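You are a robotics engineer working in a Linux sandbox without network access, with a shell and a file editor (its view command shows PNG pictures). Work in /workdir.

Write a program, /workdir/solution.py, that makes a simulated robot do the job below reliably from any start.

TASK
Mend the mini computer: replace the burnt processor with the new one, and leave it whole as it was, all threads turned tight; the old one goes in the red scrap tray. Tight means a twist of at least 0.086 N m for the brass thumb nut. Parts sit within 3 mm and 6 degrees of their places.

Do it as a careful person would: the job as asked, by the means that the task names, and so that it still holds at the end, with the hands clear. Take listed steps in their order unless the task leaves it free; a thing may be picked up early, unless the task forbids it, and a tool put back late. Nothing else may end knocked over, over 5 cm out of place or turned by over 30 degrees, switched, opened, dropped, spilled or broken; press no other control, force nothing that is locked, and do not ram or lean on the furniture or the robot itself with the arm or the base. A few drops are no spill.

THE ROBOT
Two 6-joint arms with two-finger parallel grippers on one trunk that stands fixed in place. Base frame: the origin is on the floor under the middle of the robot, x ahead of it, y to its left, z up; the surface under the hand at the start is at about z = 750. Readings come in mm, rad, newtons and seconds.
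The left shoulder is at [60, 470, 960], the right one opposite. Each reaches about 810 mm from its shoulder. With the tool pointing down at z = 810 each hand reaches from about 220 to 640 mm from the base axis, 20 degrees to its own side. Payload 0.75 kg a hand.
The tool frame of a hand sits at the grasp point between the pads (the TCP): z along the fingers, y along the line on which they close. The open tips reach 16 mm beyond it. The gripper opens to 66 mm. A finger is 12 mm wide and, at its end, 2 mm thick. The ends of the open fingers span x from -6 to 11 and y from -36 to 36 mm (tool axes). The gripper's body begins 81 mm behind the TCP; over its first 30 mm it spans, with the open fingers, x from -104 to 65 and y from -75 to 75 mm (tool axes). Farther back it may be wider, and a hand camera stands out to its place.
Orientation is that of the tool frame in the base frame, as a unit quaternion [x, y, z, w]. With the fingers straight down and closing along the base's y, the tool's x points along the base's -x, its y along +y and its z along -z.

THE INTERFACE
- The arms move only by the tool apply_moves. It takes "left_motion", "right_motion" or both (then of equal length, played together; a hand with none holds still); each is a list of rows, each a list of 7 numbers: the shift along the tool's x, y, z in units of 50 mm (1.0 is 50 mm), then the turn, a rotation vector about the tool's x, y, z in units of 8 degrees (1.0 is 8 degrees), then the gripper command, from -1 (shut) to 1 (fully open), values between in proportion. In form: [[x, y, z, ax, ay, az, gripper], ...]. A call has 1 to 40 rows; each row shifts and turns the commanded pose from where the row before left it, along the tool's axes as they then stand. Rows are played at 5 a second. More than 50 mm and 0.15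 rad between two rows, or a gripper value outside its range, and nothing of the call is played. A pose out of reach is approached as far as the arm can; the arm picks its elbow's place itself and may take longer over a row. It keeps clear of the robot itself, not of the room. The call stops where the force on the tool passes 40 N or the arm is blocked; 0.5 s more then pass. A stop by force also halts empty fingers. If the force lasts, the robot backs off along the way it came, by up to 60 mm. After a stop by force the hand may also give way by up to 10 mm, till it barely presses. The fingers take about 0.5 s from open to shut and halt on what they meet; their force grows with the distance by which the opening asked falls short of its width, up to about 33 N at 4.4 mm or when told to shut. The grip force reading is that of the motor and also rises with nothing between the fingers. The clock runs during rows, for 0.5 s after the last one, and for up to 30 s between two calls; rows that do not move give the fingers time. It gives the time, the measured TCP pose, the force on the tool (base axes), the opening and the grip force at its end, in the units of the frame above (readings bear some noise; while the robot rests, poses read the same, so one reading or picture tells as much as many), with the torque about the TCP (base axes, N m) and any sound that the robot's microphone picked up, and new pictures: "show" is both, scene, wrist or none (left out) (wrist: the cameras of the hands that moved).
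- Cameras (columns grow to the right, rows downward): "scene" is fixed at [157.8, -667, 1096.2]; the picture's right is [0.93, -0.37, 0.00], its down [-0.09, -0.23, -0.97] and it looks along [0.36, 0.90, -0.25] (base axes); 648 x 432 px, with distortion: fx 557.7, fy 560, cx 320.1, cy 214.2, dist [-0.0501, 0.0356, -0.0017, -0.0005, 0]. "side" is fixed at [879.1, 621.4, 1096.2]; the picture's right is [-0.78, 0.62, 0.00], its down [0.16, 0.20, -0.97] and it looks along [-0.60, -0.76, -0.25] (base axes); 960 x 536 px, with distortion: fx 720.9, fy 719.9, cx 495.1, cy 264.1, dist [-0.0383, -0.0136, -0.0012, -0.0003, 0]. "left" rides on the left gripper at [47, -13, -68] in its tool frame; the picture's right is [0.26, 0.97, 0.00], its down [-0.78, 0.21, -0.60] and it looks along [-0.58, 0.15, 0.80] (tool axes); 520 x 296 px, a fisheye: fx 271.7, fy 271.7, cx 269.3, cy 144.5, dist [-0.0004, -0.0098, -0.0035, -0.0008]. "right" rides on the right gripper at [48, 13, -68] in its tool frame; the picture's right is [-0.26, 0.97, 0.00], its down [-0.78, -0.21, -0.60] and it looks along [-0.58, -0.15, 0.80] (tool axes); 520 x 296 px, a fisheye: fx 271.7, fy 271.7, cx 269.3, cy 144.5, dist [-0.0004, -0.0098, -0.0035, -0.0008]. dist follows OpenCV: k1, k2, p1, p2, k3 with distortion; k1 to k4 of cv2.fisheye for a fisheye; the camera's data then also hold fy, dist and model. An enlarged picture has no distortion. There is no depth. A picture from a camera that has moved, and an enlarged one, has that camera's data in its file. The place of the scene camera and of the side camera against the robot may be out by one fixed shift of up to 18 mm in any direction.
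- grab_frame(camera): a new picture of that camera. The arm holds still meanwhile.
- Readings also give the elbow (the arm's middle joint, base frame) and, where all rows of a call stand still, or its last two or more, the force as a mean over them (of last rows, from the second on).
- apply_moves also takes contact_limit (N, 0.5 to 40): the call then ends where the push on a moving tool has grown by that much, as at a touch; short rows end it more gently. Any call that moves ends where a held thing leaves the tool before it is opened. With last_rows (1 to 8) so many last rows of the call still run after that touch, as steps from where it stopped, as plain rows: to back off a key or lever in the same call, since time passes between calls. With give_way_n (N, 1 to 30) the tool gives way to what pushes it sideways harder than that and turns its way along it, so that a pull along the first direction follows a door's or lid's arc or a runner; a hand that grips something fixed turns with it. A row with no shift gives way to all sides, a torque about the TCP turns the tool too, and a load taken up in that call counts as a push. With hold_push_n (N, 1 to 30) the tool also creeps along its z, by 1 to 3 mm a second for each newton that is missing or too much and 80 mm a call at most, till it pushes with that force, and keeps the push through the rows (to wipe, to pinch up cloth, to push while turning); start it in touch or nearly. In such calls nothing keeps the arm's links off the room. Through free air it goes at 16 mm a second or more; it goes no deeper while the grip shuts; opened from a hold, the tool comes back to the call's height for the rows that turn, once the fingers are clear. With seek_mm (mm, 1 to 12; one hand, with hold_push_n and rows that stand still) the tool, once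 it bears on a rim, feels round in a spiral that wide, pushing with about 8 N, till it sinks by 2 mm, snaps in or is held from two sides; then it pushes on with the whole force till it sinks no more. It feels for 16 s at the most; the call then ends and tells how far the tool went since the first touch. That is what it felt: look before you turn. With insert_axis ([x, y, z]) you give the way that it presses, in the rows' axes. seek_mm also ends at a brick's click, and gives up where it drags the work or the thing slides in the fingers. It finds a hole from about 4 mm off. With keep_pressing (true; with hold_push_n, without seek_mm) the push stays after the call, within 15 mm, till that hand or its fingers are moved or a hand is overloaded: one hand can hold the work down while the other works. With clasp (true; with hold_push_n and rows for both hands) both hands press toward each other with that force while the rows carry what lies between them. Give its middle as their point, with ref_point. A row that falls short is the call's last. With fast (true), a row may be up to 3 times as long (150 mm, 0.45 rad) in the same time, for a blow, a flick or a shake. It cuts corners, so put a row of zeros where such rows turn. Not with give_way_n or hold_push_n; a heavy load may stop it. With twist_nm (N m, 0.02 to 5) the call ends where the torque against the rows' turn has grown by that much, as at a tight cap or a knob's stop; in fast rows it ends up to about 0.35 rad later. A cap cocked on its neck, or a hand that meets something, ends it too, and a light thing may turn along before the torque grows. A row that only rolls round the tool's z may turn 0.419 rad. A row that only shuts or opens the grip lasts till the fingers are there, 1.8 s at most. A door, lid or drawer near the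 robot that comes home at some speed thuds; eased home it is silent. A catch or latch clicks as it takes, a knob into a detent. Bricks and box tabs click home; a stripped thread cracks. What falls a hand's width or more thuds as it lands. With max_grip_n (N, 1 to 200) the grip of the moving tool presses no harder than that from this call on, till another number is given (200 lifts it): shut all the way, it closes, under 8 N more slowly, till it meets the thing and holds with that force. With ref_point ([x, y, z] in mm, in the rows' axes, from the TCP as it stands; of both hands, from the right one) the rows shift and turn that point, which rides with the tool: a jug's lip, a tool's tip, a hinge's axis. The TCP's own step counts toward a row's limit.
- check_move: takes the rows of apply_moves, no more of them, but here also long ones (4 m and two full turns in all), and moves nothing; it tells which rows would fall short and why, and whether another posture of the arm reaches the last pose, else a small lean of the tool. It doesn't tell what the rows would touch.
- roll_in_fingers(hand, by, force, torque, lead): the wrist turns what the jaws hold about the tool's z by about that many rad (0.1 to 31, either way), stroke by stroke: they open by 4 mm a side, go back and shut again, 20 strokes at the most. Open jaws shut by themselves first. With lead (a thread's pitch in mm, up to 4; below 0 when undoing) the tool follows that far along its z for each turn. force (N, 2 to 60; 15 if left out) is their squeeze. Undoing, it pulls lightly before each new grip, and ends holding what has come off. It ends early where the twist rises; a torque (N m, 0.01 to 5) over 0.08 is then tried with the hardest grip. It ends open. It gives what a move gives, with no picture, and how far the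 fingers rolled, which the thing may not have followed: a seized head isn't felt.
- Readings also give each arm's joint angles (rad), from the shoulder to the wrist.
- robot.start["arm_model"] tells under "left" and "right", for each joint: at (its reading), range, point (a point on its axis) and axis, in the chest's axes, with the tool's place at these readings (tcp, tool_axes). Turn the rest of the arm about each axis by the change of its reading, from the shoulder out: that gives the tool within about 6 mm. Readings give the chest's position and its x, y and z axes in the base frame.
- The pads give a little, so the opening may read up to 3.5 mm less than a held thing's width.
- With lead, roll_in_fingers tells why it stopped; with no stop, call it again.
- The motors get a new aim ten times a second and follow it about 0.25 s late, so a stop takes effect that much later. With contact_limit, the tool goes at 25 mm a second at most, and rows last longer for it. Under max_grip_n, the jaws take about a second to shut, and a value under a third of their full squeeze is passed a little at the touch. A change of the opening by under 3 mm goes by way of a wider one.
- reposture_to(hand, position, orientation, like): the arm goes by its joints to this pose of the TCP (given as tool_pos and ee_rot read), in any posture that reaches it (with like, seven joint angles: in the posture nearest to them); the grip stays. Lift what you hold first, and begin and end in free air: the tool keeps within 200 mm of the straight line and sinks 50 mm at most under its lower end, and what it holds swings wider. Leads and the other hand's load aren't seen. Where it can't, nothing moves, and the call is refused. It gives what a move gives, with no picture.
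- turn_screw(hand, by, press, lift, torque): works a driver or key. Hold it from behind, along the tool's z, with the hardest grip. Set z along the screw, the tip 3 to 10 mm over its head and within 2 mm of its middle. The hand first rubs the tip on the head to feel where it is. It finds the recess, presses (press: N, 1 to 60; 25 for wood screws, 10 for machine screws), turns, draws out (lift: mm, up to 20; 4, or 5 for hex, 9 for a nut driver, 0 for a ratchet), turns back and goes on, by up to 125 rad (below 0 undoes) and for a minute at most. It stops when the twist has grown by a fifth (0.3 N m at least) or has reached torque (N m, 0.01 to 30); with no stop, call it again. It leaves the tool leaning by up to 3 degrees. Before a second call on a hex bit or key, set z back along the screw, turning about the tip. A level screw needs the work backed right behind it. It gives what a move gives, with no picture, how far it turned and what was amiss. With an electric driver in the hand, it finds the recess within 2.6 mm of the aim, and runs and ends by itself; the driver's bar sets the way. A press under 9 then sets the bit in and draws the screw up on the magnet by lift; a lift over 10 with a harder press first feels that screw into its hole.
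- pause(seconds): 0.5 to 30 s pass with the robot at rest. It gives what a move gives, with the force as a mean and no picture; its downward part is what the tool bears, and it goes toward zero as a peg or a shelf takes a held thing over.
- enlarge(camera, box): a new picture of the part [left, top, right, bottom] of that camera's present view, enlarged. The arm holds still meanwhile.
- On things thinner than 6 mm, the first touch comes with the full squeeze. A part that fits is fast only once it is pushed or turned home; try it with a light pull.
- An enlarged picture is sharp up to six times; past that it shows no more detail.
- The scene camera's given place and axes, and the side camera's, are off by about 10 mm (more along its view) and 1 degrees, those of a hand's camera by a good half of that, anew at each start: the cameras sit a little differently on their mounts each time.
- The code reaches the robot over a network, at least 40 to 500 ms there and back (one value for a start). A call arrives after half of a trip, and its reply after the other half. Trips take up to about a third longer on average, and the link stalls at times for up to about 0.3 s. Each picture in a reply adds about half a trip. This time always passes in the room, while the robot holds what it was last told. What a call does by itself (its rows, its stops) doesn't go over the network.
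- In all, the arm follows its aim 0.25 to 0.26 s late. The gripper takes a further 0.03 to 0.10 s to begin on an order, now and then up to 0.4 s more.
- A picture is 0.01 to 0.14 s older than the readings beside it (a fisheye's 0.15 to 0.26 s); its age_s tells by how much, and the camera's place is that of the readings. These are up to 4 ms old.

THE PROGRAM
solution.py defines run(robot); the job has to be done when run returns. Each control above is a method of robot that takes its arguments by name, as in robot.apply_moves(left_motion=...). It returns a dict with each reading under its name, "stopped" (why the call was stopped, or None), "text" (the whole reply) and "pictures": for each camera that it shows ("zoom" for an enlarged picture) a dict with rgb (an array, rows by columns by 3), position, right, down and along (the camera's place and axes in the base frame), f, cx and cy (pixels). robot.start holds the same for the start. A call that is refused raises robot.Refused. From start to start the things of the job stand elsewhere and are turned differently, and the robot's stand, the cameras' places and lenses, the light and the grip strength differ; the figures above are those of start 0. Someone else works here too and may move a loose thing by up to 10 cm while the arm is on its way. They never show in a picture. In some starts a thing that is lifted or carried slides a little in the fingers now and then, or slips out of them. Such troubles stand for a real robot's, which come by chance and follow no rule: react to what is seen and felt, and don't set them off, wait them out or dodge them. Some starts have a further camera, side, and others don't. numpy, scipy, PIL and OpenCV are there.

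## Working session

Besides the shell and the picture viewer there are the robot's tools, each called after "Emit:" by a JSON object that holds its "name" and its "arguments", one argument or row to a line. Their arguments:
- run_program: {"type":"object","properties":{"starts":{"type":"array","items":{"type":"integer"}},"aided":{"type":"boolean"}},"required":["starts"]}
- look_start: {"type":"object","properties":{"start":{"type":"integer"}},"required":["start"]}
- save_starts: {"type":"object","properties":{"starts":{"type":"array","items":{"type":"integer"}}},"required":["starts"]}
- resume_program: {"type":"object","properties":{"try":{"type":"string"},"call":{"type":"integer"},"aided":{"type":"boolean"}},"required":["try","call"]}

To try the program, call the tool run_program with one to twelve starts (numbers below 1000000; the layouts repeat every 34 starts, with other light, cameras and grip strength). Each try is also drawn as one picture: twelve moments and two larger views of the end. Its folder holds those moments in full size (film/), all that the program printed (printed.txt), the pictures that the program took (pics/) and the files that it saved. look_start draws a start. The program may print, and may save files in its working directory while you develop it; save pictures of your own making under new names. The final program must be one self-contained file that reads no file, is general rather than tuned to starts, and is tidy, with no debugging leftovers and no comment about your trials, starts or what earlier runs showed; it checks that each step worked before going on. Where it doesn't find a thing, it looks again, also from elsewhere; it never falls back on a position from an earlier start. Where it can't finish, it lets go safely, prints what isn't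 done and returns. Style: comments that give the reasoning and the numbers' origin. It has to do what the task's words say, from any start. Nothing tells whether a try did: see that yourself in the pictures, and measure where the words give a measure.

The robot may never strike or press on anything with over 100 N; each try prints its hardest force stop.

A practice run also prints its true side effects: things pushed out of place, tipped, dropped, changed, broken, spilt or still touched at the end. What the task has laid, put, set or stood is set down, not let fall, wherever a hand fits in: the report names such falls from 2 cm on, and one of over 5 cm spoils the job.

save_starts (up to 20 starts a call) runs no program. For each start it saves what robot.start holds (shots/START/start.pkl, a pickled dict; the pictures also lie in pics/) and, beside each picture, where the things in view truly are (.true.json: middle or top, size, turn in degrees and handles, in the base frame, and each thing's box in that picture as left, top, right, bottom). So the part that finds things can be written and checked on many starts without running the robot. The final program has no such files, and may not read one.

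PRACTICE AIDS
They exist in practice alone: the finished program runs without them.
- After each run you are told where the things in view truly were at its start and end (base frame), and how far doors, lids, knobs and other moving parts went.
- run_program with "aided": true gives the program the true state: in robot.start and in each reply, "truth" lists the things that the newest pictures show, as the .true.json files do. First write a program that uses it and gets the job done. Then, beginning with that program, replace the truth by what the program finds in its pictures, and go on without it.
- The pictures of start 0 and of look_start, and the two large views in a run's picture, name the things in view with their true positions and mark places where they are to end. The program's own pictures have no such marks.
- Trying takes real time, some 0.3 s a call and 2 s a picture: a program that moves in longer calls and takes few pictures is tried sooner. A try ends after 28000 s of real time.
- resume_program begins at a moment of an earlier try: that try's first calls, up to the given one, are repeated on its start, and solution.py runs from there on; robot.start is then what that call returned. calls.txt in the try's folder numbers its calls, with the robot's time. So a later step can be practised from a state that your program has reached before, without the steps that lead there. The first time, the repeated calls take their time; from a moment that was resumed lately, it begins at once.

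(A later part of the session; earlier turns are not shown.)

Emit:
{"name": "run_program", "arguments": {
  "starts": [252,253,254,255,256,257,258,259,260,261,262,263]
}}

```text
start 252: the program ran to its end; ended at 1246 s after 705 calls; force stops 0; side effects: none; picture: runs/042_start252/film.png
truly, at the start (base frame, mm): opened mini computer middle [470.0, 63.0, 787.0], turned -106.0 degrees; new processor middle [412.0, 211.0, 764.0], turned -94.0 degrees; finned heat sink middle [470.0, 63.0, 786.0], turned -106.0 degrees; blue clamp bar middle [470.0, 63.0, 800.0], turned -106.0 degrees; brass thumb nut middle [457.0, 19.0, 809.0], turned -106.0 degrees; fan bracket middle [470.0, 63.0, 814.0], turned -106.0 degrees; red scrap tray top [465.0, -160.0, 754.0], turned -90.0 degrees; red scrap tray middle [465.0, -160.0, 761.0], turned -90.0 degrees; chip rest middle [412.0, 211.0, 756.0], turned -94.0 degrees; kitchen scale tare button middle [634.0, -190.0, 769.0], slid to -0.0 (shut 0.0, open 2.0)
truly, at the end (base frame, mm): opened mini computer middle [464.0, 62.0, 787.0], turned -107.0 degrees; new processor middle [464.0, 61.0, 773.0], turned -107.0 degrees; finned heat sink middle [464.0, 62.0, 786.0], turned -107.0 degrees; blue clamp bar middle [464.0, 63.0, 800.0], turned -107.0 degrees; brass thumb nut middle [450.0, 18.0, 809.0], turned -15.0 degrees; fan bracket middle [464.0, 62.0, 814.0], turned -107.0 degrees; burnt processor middle [464.0, -155.0, 756.0], turned -53.0 degrees; red scrap tray top [465.0, -154.0, 754.0], turned -90.0 degrees; chip rest middle [410.0, 208.0, 756.0], turned -95.0 degrees; red scrap tray middle [465.0, -154.0, 761.0], turned -90.0 degrees; laptop bottom cover middle [660.0, 443.0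, 752.0], turned -95.0 degrees; kitchen scale tare button middle [634.0, -190.0, 769.0], slid to -0.0 (shut 0.0, open 2.0)
truly, parts that move: kitchen scale tare button slides from 0 (shut) to 2 (open) mm: -0 at the start, -0 to -0 on the way, -0 at the end; fume fan switch slides from 0 (shut) to 12 (open) mm: 0 at the start, 0 to 0 on the way, 0 at the end
Setback: the left arm was stopped: stopped in row 11 (left hand): the held thing left the tool; the commanded pose is now the measured one.
The computer is mended.

start 253: the program ran to its end; ended at 1124 s after 763 calls; force stops 0; side effects: none; picture: runs/042_start253/film.png
truly, at the start (base frame, mm): opened mini computer middle [475.0, -61.0, 787.0], turned -96.0 degrees; new processor middle [414.0, 175.0, 764.0], turned -121.0 degrees; finned heat sink middle [475.0, -61.0, 786.0], turned -96.0 degrees; blue clamp bar middle [475.0, -61.0, 800.0], turned -96.0 degrees; fan bracket middle [475.0, -61.0, 814.0], turned -96.0 degrees; red scrap tray top [515.0, -260.0, 754.0], turned -90.0 degrees; chip rest middle [414.0, 175.0, 756.0], turned -121.0 degrees; red scrap tray middle [515.0, -260.0, 761.0], turned -90.0 degrees; kitchen scale tare button middle [684.0, -290.0, 769.0], slid to -0.0 (shut 0.0, open 2.0)
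truly, at the end (base frame, mm): opened mini computer middle [481.0, -52.0, 787.0], turned -90.0 degrees; new processor middle [480.0, -53.0, 773.0], turned -90.0 degrees; finned heat sink middle [480.0, -52.0, 786.0], turned -90.0 degrees; blue clamp bar middle [480.0, -52.0, 800.0], turned -91.0 degrees; fan bracket middle [481.0, -52.0, 814.0], turned -90.0 degrees; burnt processor middle [517.0, -260.0, 756.0], turned 116.0 degrees; red scrap tray top [517.0, -264.0, 754.0], turned -90.0 degrees; red scrap tray middle [517.0, -264.0, 761.0], turned -90.0 degrees; chip rest middle [413.0, 176.0, 756.0], turned -121.0 degrees; kitchen scale tare button middle [684.0, -290.0, 769.0], slid to -0.0 (shut 0.0, open 2.0)
truly, parts that move: kitchen scale tare button slides from 0 (shut) to 2 (open) mm: -0 at the start, -0 to -0 on the way, -0 at the end; cables drawer slides from 0 (shut) to 380 (open) mm: 0 at the start, 0 to 0 on the way, 0 at the end; orange screwdriver's swivel cap turns from 0 (shut) to 360 (open) degrees: 0 at the start, 0 to 0 on the way, 0 at the end
Setback: the clamp bar isn't seen where it should be.
The computer is mended.

start 254: the program ran to its end; ended at 905 s after 651 calls; force stops 0; side effects: none; picture: runs/042_start254/film.png
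truly, at the start (base frame, mm): opened mini computer middle [426.0, 27.0, 787.0], turned -85.0 degrees; new processor middle [377.0, 222.0, 764.0], turned -60.0 degrees; finned heat sink middle [426.0, 27.0, 786.0], turned -85.0 degrees; blue clamp bar middle [426.0, 27.0, 800.0], turned -85.0 degrees; fan bracket middle [426.0, 27.0, 814.0], turned -85.0 degrees; red scrap tray top [465.0, -160.0, 754.0], turned -90.0 degrees; red scrap tray middle [465.0, -160.0, 761.0], turned -90.0 degrees; chip rest middle [377.0, 222.0, 756.0], turned -60.0 degrees; kitchen scale tare button middle [634.0, -190.0, 769.0], slid to -0.0 (shut 0.0, open 2.0)
truly, at the end (base frame, mm): opened mini computer middle [422.0, 28.0, 787.0], turned -84.0 degrees; new processor middle [422.0, 28.0, 773.0], turned -84.0 degrees; finned heat sink middle [422.0, 28.0, 786.0], turned -85.0 degrees; blue clamp bar middle [422.0, 28.0, 800.0], turned -85.0 degrees; fan bracket middle [422.0, 28.0, 814.0], turned -84.0 degrees; burnt processor middle [467.0, -159.0, 756.0], turned -53.0 degrees; red scrap tray top [468.0, -163.0, 754.0], turned -90.0 degrees; chip rest middle [377.0, 222.0, 756.0], turned -60.0 degrees; red scrap tray middle [468.0, -163.0, 761.0], turned -90.0 degrees; laptop bottom cover middle [660.0, 443.0, 752.0], turned -95.0 degrees; kitchen scale tare button middle [634.0, -190.0, 769.0], slid to -0.0 (shut 0.0, open 2.0)
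truly, parts that move: kitchen scale tare button slides from 0 (shut) to 2 (open) mm: -0 at the start, -0 to -0 on the way, -0 at the end; fume fan rotor turns from 0 (shut) to 360 (open) degrees: -0 at the start, -0 to -0 on the way, -0 at the end; drives drawer slides from 0 (shut) to 380 (open) mm: 0 at the start, 0 to 0 on the way, 0 at the end
The computer is mended.

start 255: the program ran to its end; ended at 1253 s after 778 calls; force stops 0; side effects: none; picture: runs/042_start255/film.png
truly, at the start (base frame, mm): opened mini computer middle [468.0, -84.0, 787.0], turned -108.0 degrees; new processor middle [384.0, 156.0, 764.0], turned -120.0 degrees; finned heat sink middle [468.0, -84.0, 786.0], turned -108.0 degrees; blue clamp bar middle [468.0, -84.0, 800.0], turned -108.0 degrees; brass thumb nut middle [454.0, -128.0, 809.0], turned -108.0 degrees; fan bracket middle [468.0, -84.0, 814.0], turned -108.0 degrees; red scrap tray top [465.0, -260.0, 754.0], turned -90.0 degrees; chip rest middle [384.0, 156.0, 756.0], turned -120.0 degrees; red scrap tray middle [465.0, -260.0, 761.0], turned -90.0 degrees; microfibre cloth middle [663.0, 38.0, 753.0]; tools drawer middle [494.0, -90.0, 587.0], slid to 0.0 (shut 0.0, open 380.0)
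truly, at the end (base frame, mm): opened mini computer middle [471.0, -78.0, 787.0], turned -103.0 degrees; new processor middle [471.0, -78.0, 773.0], turned -103.0 degrees; finned heat sink middle [470.0, -78.0, 786.0], turned -103.0 degrees; blue clamp bar middle [470.0, -77.0, 800.0], turned -104.0 degrees; brass thumb nut middle [460.0, -123.0, 809.0], turned -45.0 degrees; fan bracket middle [471.0, -78.0, 814.0], turned -103.0 degrees; burnt processor middle [465.0, -258.0, 756.0], turned -62.0 degrees; red scrap tray top [465.0, -260.0, 754.0], turned -90.0 degrees; red scrap tray middle [465.0, -260.0, 761.0], turned -90.0 degrees; chip rest middle [378.0, 156.0, 756.0], turned -120.0 degrees; kitchen scale tare button middle [634.0, -290.0, 769.0], slid to -0.0 (shut 0.0, open 2.0); laptop bottom cover middle [660.0, 343.0, 752.0], turned -95.0 degrees
truly, parts that move: tools drawer slides from 0 (shut) to 380 (open) mm: 0 at the start, 0 to 0 on the way, 0 at the end; kitchen scale tare button slides from 0 (shut) to 2 (open) mm: -0 at the start, -0 to -0 on the way, -0 at the end; cables drawer slides from 0 (shut) to 380 (open) mm: 0 at the start, 0 to 0 on the way, 0 at the end
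Setback: a thumb nut isn't seen where it should be.
The computer is mended.

start 256: the program ran to its end; ended at 1072 s after 650 calls; force stops 0; side effects: none; picture: runs/042_start256/film.png
truly, at the start (base frame, mm): opened mini computer middle [505.0, 96.0, 787.0], turned -123.0 degrees; new processor middle [488.0, 270.0, 764.0], turned -109.0 degrees; finned heat sink middle [505.0, 96.0, 786.0], turned -123.0 degrees; fan bracket middle [505.0, 96.0, 814.0], turned -123.0 degrees; red scrap tray top [515.0, -110.0, 754.0], turned -90.0 degrees; red scrap tray middle [515.0, -110.0, 761.0], turned -90.0 degrees; chip rest middle [488.0, 270.0, 756.0], turned -109.0 degrees; kitchen scale tare button middle [684.0, -140.0, 769.0], slid to -0.0 (shut 0.0, open 2.0); microfibre cloth middle [713.0, 188.0, 753.0]
truly, at the end (base frame, mm): opened mini computer middle [509.0, 105.0, 787.0], turned -122.0 degrees; new processor middle [509.0, 104.0, 773.0], turned -122.0 degrees; finned heat sink middle [509.0, 105.0, 786.0], turned -122.0 degrees; blue clamp bar middle [509.0, 105.0, 800.0], turned -123.0 degrees; fan bracket middle [509.0, 105.0, 814.0], turned -122.0 degrees; burnt processor middle [514.0, -108.0, 756.0], turned -51.0 degrees; red scrap tray top [514.0, -108.0, 754.0], turned -90.0 degrees; chip rest middle [488.0, 270.0, 756.0], turned -109.0 degrees
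truly, parts that move: kitchen scale tare button slides from 0 (shut) to 2 (open) mm: -0 at the start, -0 to -0 on the way, -0 at the end; cables drawer slides from 0 (shut) to 380 (open) mm: 0 at the start, 0 to 0 on the way, 0 at the end; drives drawer slides from 0 (shut) to 380 (open) mm: 0 at the start, 0 to 0 on the way, 0 at the end; fume fan rotor turns from 0 (shut) to 360 (open) degrees: -0 at the start, -0 to -0 on the way, -0 at the end
The computer is mended.

start 257: the program ran to its end; ended at 1180 s after 765 calls; force stops 0; side effects: none; picture: runs/042_start257/film.png
truly, at the start (base frame, mm): opened mini computer middle [505.0, -80.0, 787.0], turned -58.0 degrees; new processor middle [492.0, 168.0, 764.0], turned -55.0 degrees; finned heat sink middle [505.0, -80.0, 786.0], turned -58.0 degrees; blue clamp bar middle [505.0, -80.0, 800.0], turned -58.0 degrees; fan bracket middle [505.0, -80.0, 814.0], turned -58.0 degrees; red scrap tray top [515.0, -260.0, 754.0], turned -90.0 degrees; chip rest middle [492.0, 168.0, 756.0], turned -55.0 degrees; red scrap tray middle [515.0, -260.0, 761.0], turned -90.0 degrees; kitchen scale tare button middle [684.0, -290.0, 769.0], slid to -0.0 (shut 0.0, open 2.0); microfibre cloth middle [713.0, 38.0, 753.0]
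truly, at the end (base frame, mm): opened mini computer middle [501.0, -75.0, 787.0], turned -60.0 degrees; new processor middle [501.0, -75.0, 773.0], turned -60.0 degrees; finned heat sink middle [501.0, -75.0, 786.0], turned -60.0 degrees; blue clamp bar middle [500.0, -74.0, 800.0], turned -60.0 degrees; fan bracket middle [501.0, -75.0, 814.0], turned -60.0 degrees; burnt processor middle [516.0, -258.0, 756.0], turned 24.0 degrees; red scrap tray top [515.0, -260.0, 754.0], turned -90.0 degrees; red scrap tray middle [515.0, -260.0, 761.0], turned -90.0 degrees; chip rest middle [490.0, 171.0, 756.0], turned -55.0 degrees; kitchen scale tare button middle [684.0, -290.0, 769.0], slid to -0.0 (shut 0.0, open 2.0)
truly, parts that move: kitchen scale tare button slides from 0 (shut) to 2 (open) mm: -0 at the start, -0 to -0 on the way, -0 at the end; tools drawer slides from 0 (shut) to 380 (open) mm: 0 at the start, 0 to 0 on the way, 0 at the end; cables drawer slides from 0 (shut) to 380 (open) mm: 0 at the start, 0 to 0 on the way, 0 at the end; drives drawer slides from 0 (shut) to 380 (open) mm: 0 at the start, 0 to 0 on the way, 0 at the end; orange screwdriver's swivel cap turns from 0 (shut) to 360 (open) degrees: 0 at the start, 0 to 0 on the way, 0 at the end; red screwdriver's swivel cap turns from 0 (shut) to 360 (open) degrees: -0 at the start, -0 to -0 on the way, -0 at the end; fume fan switch slides from 0 (shut) to 12 (open) mm: 0 at the start, 0 to 0 on the way, 0 at the end
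Setback: the left arm was stopped: stopped in row 4 (left hand): the held thing left the tool; the commanded pose is now the measured one.
The computer is mended.

start 258: the program ran to its end; ended at 1000 s after 671 calls; force stops 0; side effects: none; picture: runs/042_start258/film.png
truly, at the start (base frame, mm): opened mini computer middle [479.0, 132.0, 787.0], turned -138.0 degrees; new processor middle [431.0, 337.0, 764.0], turned -118.0 degrees; finned heat sink middle [479.0, 132.0, 786.0], turned -138.0 degrees; blue clamp bar middle [479.0, 132.0, 800.0], turned -138.0 degrees; fan bracket middle [479.0, 132.0, 814.0], turned -138.0 degrees; red scrap tray top [515.0, -110.0, 754.0], turned -90.0 degrees; red scrap tray middle [515.0, -110.0, 761.0], turned -90.0 degrees; chip rest middle [431.0, 337.0, 756.0], turned -118.0 degrees; kitchen scale tare button middle [684.0, -140.0, 769.0], slid to -0.0 (shut 0.0, open 2.0)
truly, at the end (base frame, mm): opened mini computer middle [477.0, 122.0, 787.0], turned -140.0 degrees; new processor middle [477.0, 122.0, 773.0], turned -140.0 degrees; finned heat sink middle [477.0, 122.0, 786.0], turned -141.0 degrees; blue clamp bar middle [477.0, 123.0, 800.0], turned -141.0 degrees; fan bracket middle [477.0, 122.0, 814.0], turned -140.0 degrees; burnt processor middle [519.0, -108.0, 756.0], turned 127.0 degrees; red scrap tray top [519.0, -113.0, 754.0], turned -90.0 degrees; chip rest middle [431.0, 337.0, 756.0], turned -118.0 degrees
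truly, parts that move: kitchen scale tare button slides from 0 (shut) to 2 (open) mm: -0 at the start, -0 to -0 on the way, -0 at the end; drives drawer slides from 0 (shut) to 380 (open) mm: 0 at the start, 0 to 0 on the way, 0 at the end; fume fan switch slides from 0 (shut) to 12 (open) mm: 0 at the start, 0 to 0 on the way, 0 at the end
Setback: the heat sink doesn't go all the way down.
The computer is mended.

start 259: the program ran to its end; ended at 962 s after 638 calls; force stops 0; side effects: none; picture: runs/042_start259/film.png
truly, at the start (base frame, mm): opened mini computer middle [444.0, 108.0, 787.0], turned -101.0 degrees; new processor middle [422.0, 342.0, 764.0], turned -102.0 degrees; finned heat sink middle [444.0, 108.0, 786.0], turned -101.0 degrees; blue clamp bar middle [444.0, 108.0, 800.0], turned -101.0 degrees; brass thumb nut middle [453.0, 153.0, 809.0], turned -101.0 degrees; fan bracket middle [444.0, 108.0, 814.0], turned -101.0 degrees; red scrap tray top [465.0, -110.0, 754.0], turned -90.0 degrees; red scrap tray middle [465.0, -110.0, 761.0], turned -90.0 degrees; chip rest middle [422.0, 342.0, 756.0], turned -102.0 degrees; kitchen scale tare button middle [634.0, -140.0, 769.0], slid to -0.0 (shut 0.0, open 2.0); microfibre cloth middle [663.0, 188.0, 753.0]; kitchen scale middle [720.0, -85.0, 759.0], turned -90.0 degrees
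truly, at the end (base frame, mm): opened mini computer middle [437.0, 112.0, 787.0], turned -106.0 degrees; new processor middle [437.0, 112.0, 773.0], turned -106.0 degrees; finned heat sink middle [437.0, 112.0, 786.0], turned -106.0 degrees; blue clamp bar middle [437.0, 113.0, 800.0], turned -106.0 degrees; brass thumb nut middle [449.0, 157.0, 809.0], turned -87.0 degrees; fan bracket middle [437.0, 112.0, 814.0], turned -106.0 degrees; burnt processor middle [462.0, -104.0, 756.0], turned -49.0 degrees; red scrap tray top [462.0, -106.0, 754.0], turned -90.0 degrees; chip rest middle [422.0, 342.0, 756.0], turned -102.0 degrees; red scrap tray middle [462.0, -106.0, 761.0], turned -90.0 degrees; laptop bottom cover middle [660.0, 493.0, 752.0], turned -95.0 degrees
truly, parts that move: kitchen scale tare button slides from 0 (shut) to 2 (open) mm: -0 at the start, -0 to -0 on the way, -0 at the end; cables drawer slides from 0 (shut) to 380 (open) mm: 0 at the start, 0 to 0 on the way, 0 at the end; drives drawer slides from 0 (shut) to 380 (open) mm: 0 at the start, 0 to 0 on the way, 0 at the end; fume fan switch slides from 0 (shut) to 12 (open) mm: 0 at the start, 0 to 0 on the way, 0 at the end
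Setback: the fan bracket is caught.
The computer is mended.

start 260: the program ran to its end; ended at 1090 s after 652 calls; force stops 0; side effects: none; picture: runs/042_start260/film.png
truly, at the start (base frame, mm): opened mini computer middle [465.0, 97.0, 787.0], turned -65.0 degrees; new processor middle [449.0, 253.0, 764.0], turned -93.0 degrees; finned heat sink middle [465.0, 97.0, 786.0], turned -65.0 degrees; blue clamp bar middle [465.0, 97.0, 800.0], turned -65.0 degrees; fan bracket middle [465.0, 97.0, 814.0], turned -65.0 degrees; red scrap tray top [515.0, -110.0, 754.0], turned -90.0 degrees; chip rest middle [449.0, 253.0, 756.0], turned -93.0 degrees; red scrap tray middle [515.0, -110.0, 761.0], turned -90.0 degrees; microfibre cloth middle [713.0, 188.0, 753.0]
truly, at the end (base frame, mm): opened mini computer middle [458.0, 95.0, 787.0], turned -63.0 degrees; new processor middle [458.0, 94.0, 773.0], turned -63.0 degrees; finned heat sink middle [458.0, 94.0, 786.0], turned -64.0 degrees; blue clamp bar middle [458.0, 94.0, 800.0], turned -64.0 degrees; fan bracket middle [458.0, 95.0, 814.0], turned -63.0 degrees; burnt processor middle [511.0, -105.0, 756.0], turned -50.0 degrees; red scrap tray top [514.0, -106.0, 754.0], turned -90.0 degrees; chip rest middle [449.0, 253.0, 756.0], turned -93.0 degrees; red scrap tray middle [514.0, -106.0, 761.0], turned -90.0 degrees
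truly, parts that move: kitchen scale tare button slides from 0 (shut) to 2 (open) mm: -0 at the start, -0 to -0 on the way, -0 at the end; cables drawer slides from 0 (shut) to 380 (open) mm: 0 at the start, 0 to 0 on the way, 0 at the end; drives drawer slides from 0 (shut) to 380 (open) mm: 0 at the start, 0 to 0 on the way, 0 at the end; fume fan switch slides from 0 (shut) to 12 (open) mm: 0 at the start, 0 to 0 on the way, 0 at the end
The computer is mended.

start 261: the program ran to its end; ended at 968 s after 664 calls; force stops 0; side effects: none; picture: runs/042_start261/film.png
truly, at the start (base frame, mm): opened mini computer middle [484.0, 129.0, 787.0], turned -61.0 degrees; new processor middle [420.0, 314.0, 764.0], turned -119.0 degrees; finned heat sink middle [484.0, 129.0, 786.0], turned -61.0 degrees; blue clamp bar middle [484.0, 129.0, 800.0], turned -61.0 degrees; fan bracket middle [484.0, 129.0, 814.0], turned -61.0 degrees; red scrap tray top [515.0, -110.0, 754.0], turned -90.0 degrees; red scrap tray middle [515.0, -110.0, 761.0], turned -90.0 degrees; chip rest middle [420.0, 314.0, 756.0], turned -119.0 degrees; kitchen scale tare button middle [684.0, -140.0, 769.0], slid to -0.0 (shut 0.0, open 2.0)
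truly, at the end (base frame, mm): opened mini computer middle [486.0, 128.0, 787.0], turned -61.0 degrees; new processor middle [486.0, 128.0, 773.0], turned -61.0 degrees; finned heat sink middle [486.0, 128.0, 786.0], turned -61.0 degrees; blue clamp bar middle [486.0, 128.0, 800.0], turned -61.0 degrees; fan bracket middle [486.0, 128.0, 814.0], turned -61.0 degrees; burnt processor middle [514.0, -106.0, 756.0], turned -51.0 degrees; red scrap tray top [514.0, -108.0, 754.0], turned -90.0 degrees; chip rest middle [420.0, 314.0, 756.0], turned -119.0 degrees
truly, parts that move: kitchen scale tare button slides from 0 (shut) to 2 (open) mm: -0 at the start, -0 to -0 on the way, -0 at the end; cables drawer slides from 0 (shut) to 380 (open) mm: 0 at the start, 0 to 0 on the way, 0 at the end; drives drawer slides from 0 (shut) to 380 (open) mm: 0 at the start, 0 to 0 on the way, 0 at the end
The computer is mended.

start 262: the program ran to its end; ended at 991 s after 669 calls; force stops 0; side effects: none; picture: runs/042_start262/film.png
truly, at the start (base frame, mm): opened mini computer middle [393.0, 19.0, 787.0], turned -101.0 degrees; new processor middle [411.0, 213.0, 764.0], turned -105.0 degrees; finned heat sink middle [393.0, 19.0, 786.0], turned -101.0 degrees; blue clamp bar middle [393.0, 19.0, 800.0], turned -101.0 degrees; fan bracket middle [393.0, 19.0, 814.0], turned -101.0 degrees; red scrap tray top [415.0, -210.0, 754.0], turned -90.0 degrees; red scrap tray middle [415.0, -210.0, 761.0], turned -90.0 degrees; chip rest middle [411.0, 213.0, 756.0], turned -105.0 degrees; kitchen scale tare button middle [584.0, -240.0, 769.0], slid to -0.0 (shut 0.0, open 2.0); kitchen scale middle [670.0, -185.0, 759.0], turned -90.0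 degrees; microfibre cloth middle [613.0, 88.0, 753.0]
truly, at the end (base frame, mm): opened mini computer middle [391.0, 20.0, 787.0], turned -98.0 degrees; new processor middle [391.0, 20.0, 773.0], turned -98.0 degrees; finned heat sink middle [391.0, 21.0, 786.0], turned -98.0 degrees; blue clamp bar middle [391.0, 20.0, 800.0], turned -98.0 degrees; fan bracket middle [391.0, 20.0, 814.0], turned -98.0 degrees; burnt processor middle [415.0, -205.0, 756.0], turned -144.0 degrees; red scrap tray top [412.0, -206.0, 754.0], turned -90.0 degrees; red scrap tray middle [412.0, -206.0, 761.0], turned -90.0 degrees; chip rest middle [411.0, 213.0, 756.0], turned -105.0 degrees; kitchen scale tare button middle [584.0, -240.0, 769.0], slid to -0.0 (shut 0.0, open 2.0); laptop bottom cover middle [610.0, 393.0, 752.0], turned -95.0 degrees
truly, parts that move: kitchen scale tare button slides from 0 (shut) to 2 (open) mm: -0 at the start, -0 to -0 on the way, -0 at the end; fume fan switch slides from 0 (shut) to 12 (open) mm: 0 at the start, 0 to 0 on the way, 0 at the end
The computer is mended.

start 263: the program ran to its end; ended at 1152 s after 734 calls; force stops 0; side effects: none; picture: runs/042_start263/film.png
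truly, at the start (base frame, mm): opened mini computer middle [400.0, -73.0, 787.0], turned -115.0 degrees; new processor middle [398.0, 119.0, 764.0], turned -75.0 degrees; finned heat sink middle [400.0, -73.0, 786.0], turned -115.0 degrees; blue clamp bar middle [400.0, -73.0, 800.0], turned -115.0 degrees; fan bracket middle [400.0, -73.0, 814.0], turned -115.0 degrees; red scrap tray top [415.0, -260.0, 754.0], turned -90.0 degrees; chip rest middle [398.0, 119.0, 756.0], turned -75.0 degrees; microfibre cloth middle [613.0, 38.0, 753.0]; red scrap tray middle [415.0, -260.0, 761.0], turned -90.0 degrees; kitchen scale tare button middle [584.0, -290.0, 769.0], slid to -0.0 (shut 0.0, open 2.0)
truly, at the end (base frame, mm): opened mini computer middle [403.0, -66.0, 787.0], turned -117.0 degrees; new processor middle [403.0, -66.0, 773.0], turned -117.0 degrees; finned heat sink middle [403.0, -66.0, 786.0], turned -117.0 degrees; blue clamp bar middle [403.0, -65.0, 800.0], turned -117.0 degrees; fan bracket middle [403.0, -66.0, 814.0], turned -117.0 degrees; burnt processor middle [414.0, -257.0, 756.0], turned -59.0 degrees; red scrap tray top [414.0, -257.0, 754.0], turned -90.0 degrees; red scrap tray middle [414.0, -257.0, 761.0], turned -90.0 degrees; kitchen scale tare button middle [584.0, -290.0, 769.0], slid to -0.0 (shut 0.0, open 2.0); laptop bottom cover middle [610.0, 343.0, 752.0], turned -95.0 degrees; chip rest middle [398.0, 122.0, 756.0], turned -75.0 degrees
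truly, parts that move: kitchen scale tare button slides from 0 (shut) to 2 (open) mm: -0 at the start, -0 to -0 on the way, -0 at the end; fume fan switch slides from 0 (shut) to 12 (open) mm: 0 at the start, 0 to 0 on the way, 0 at the end
The computer is mended.
```

View /workdir/runs/042_start252/film.png

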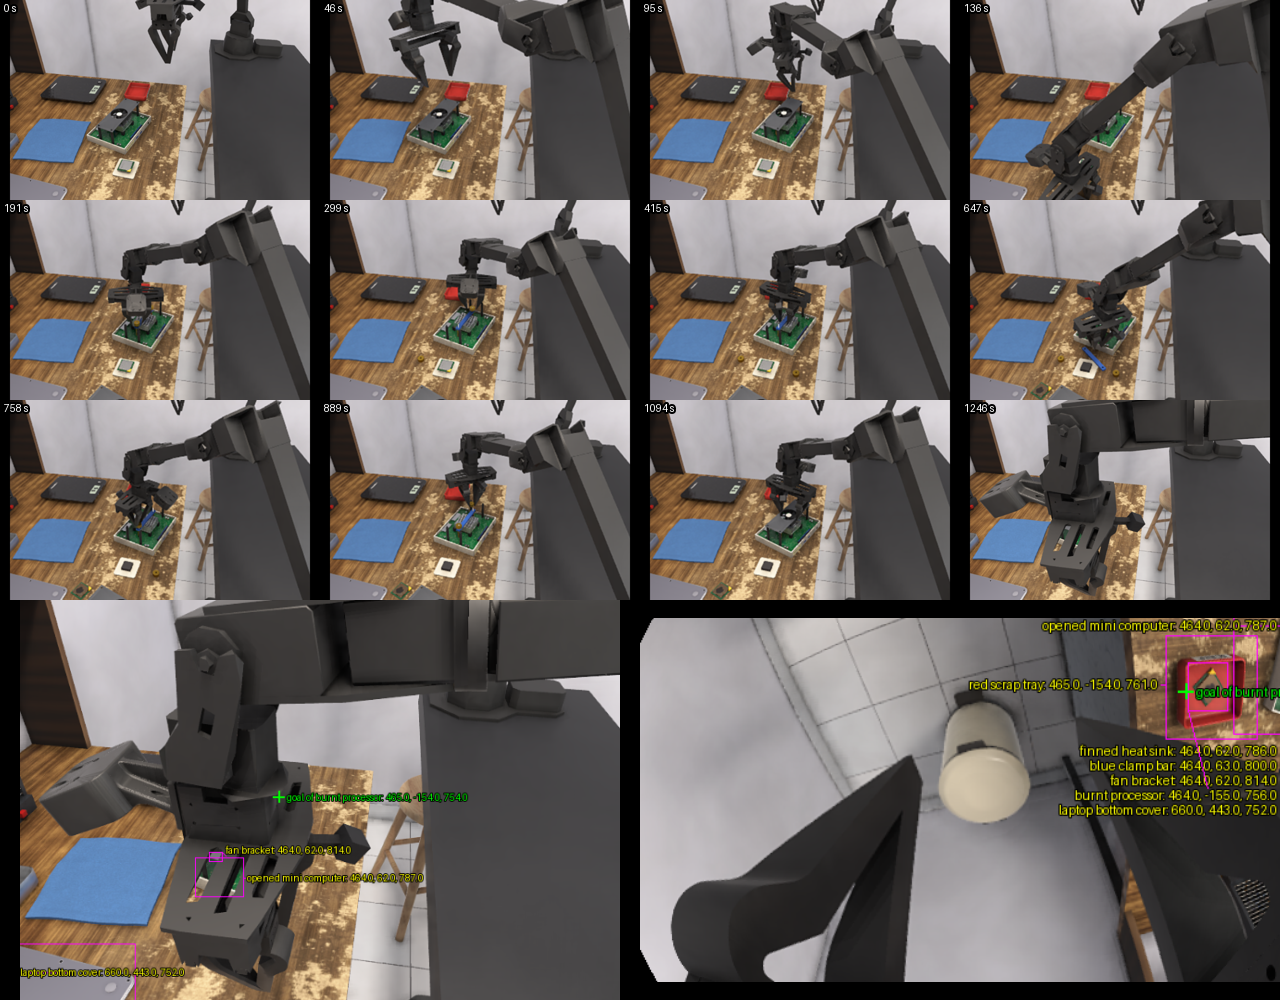

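View /workdir/runs/042_start257/film.png

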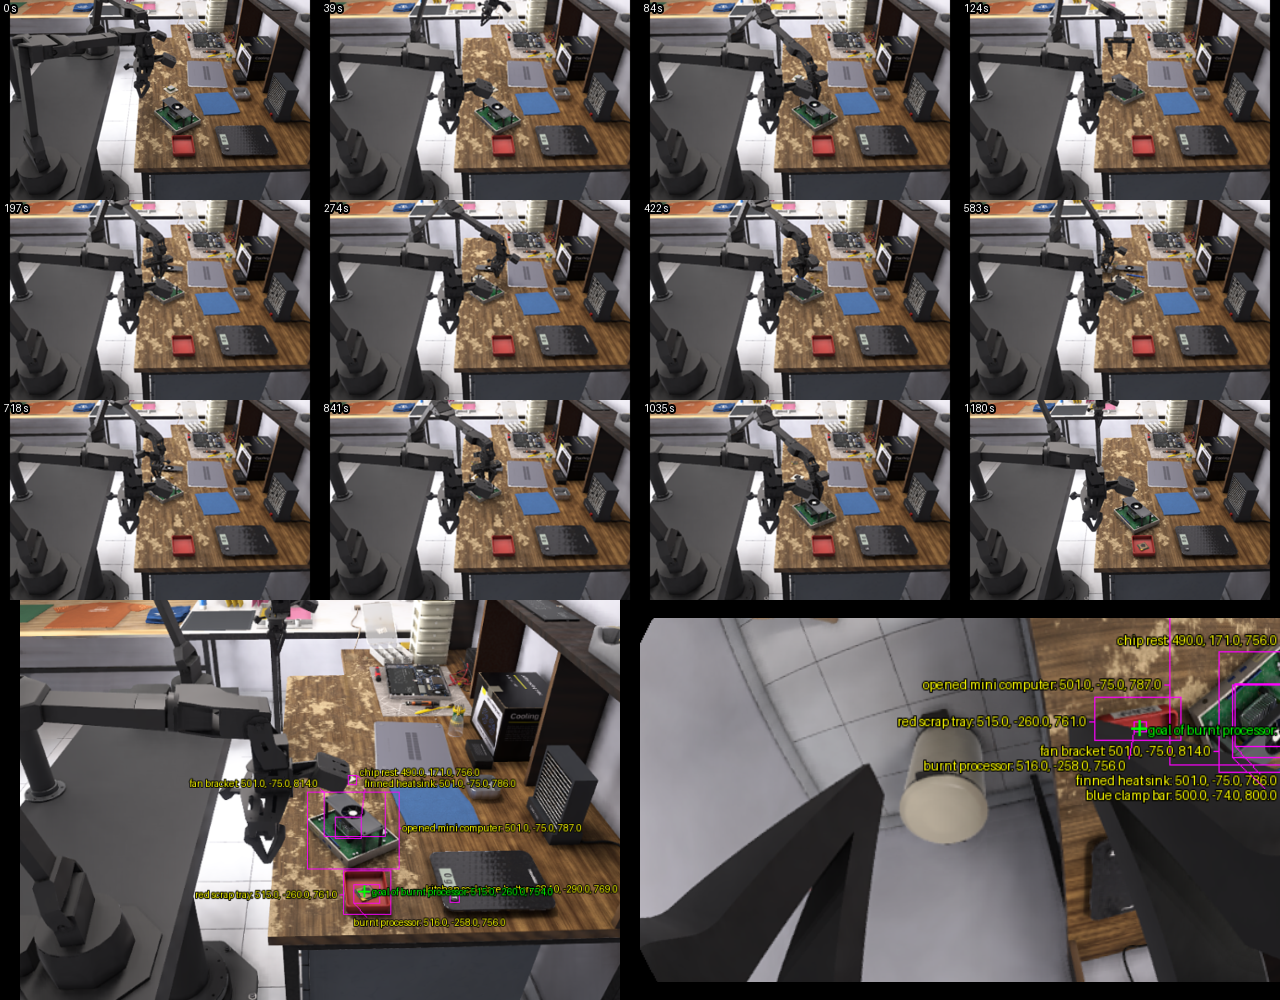

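```bash
cd /workdir && cp solution.py /tmp/solution_042.py && cp -r src /tmp/src_042; for s in 252 257; do echo == $s; grep -n -B3 -A3 "left the tool" runs/042_start$s/calls.txt | cut -c1-260; done; head -5 runs/042_start252/calls.txt | cut -c1-300; df -h /workdir | tail -1
```

```text
== 252
== 257
1 1.1 s apply_moves
2 1.4 s enlarge
3 3.4 s apply_moves
4 3.7 s enlarge
5 8.0 s apply_moves
/dev/vda        252G   26G   56G  32% /
```

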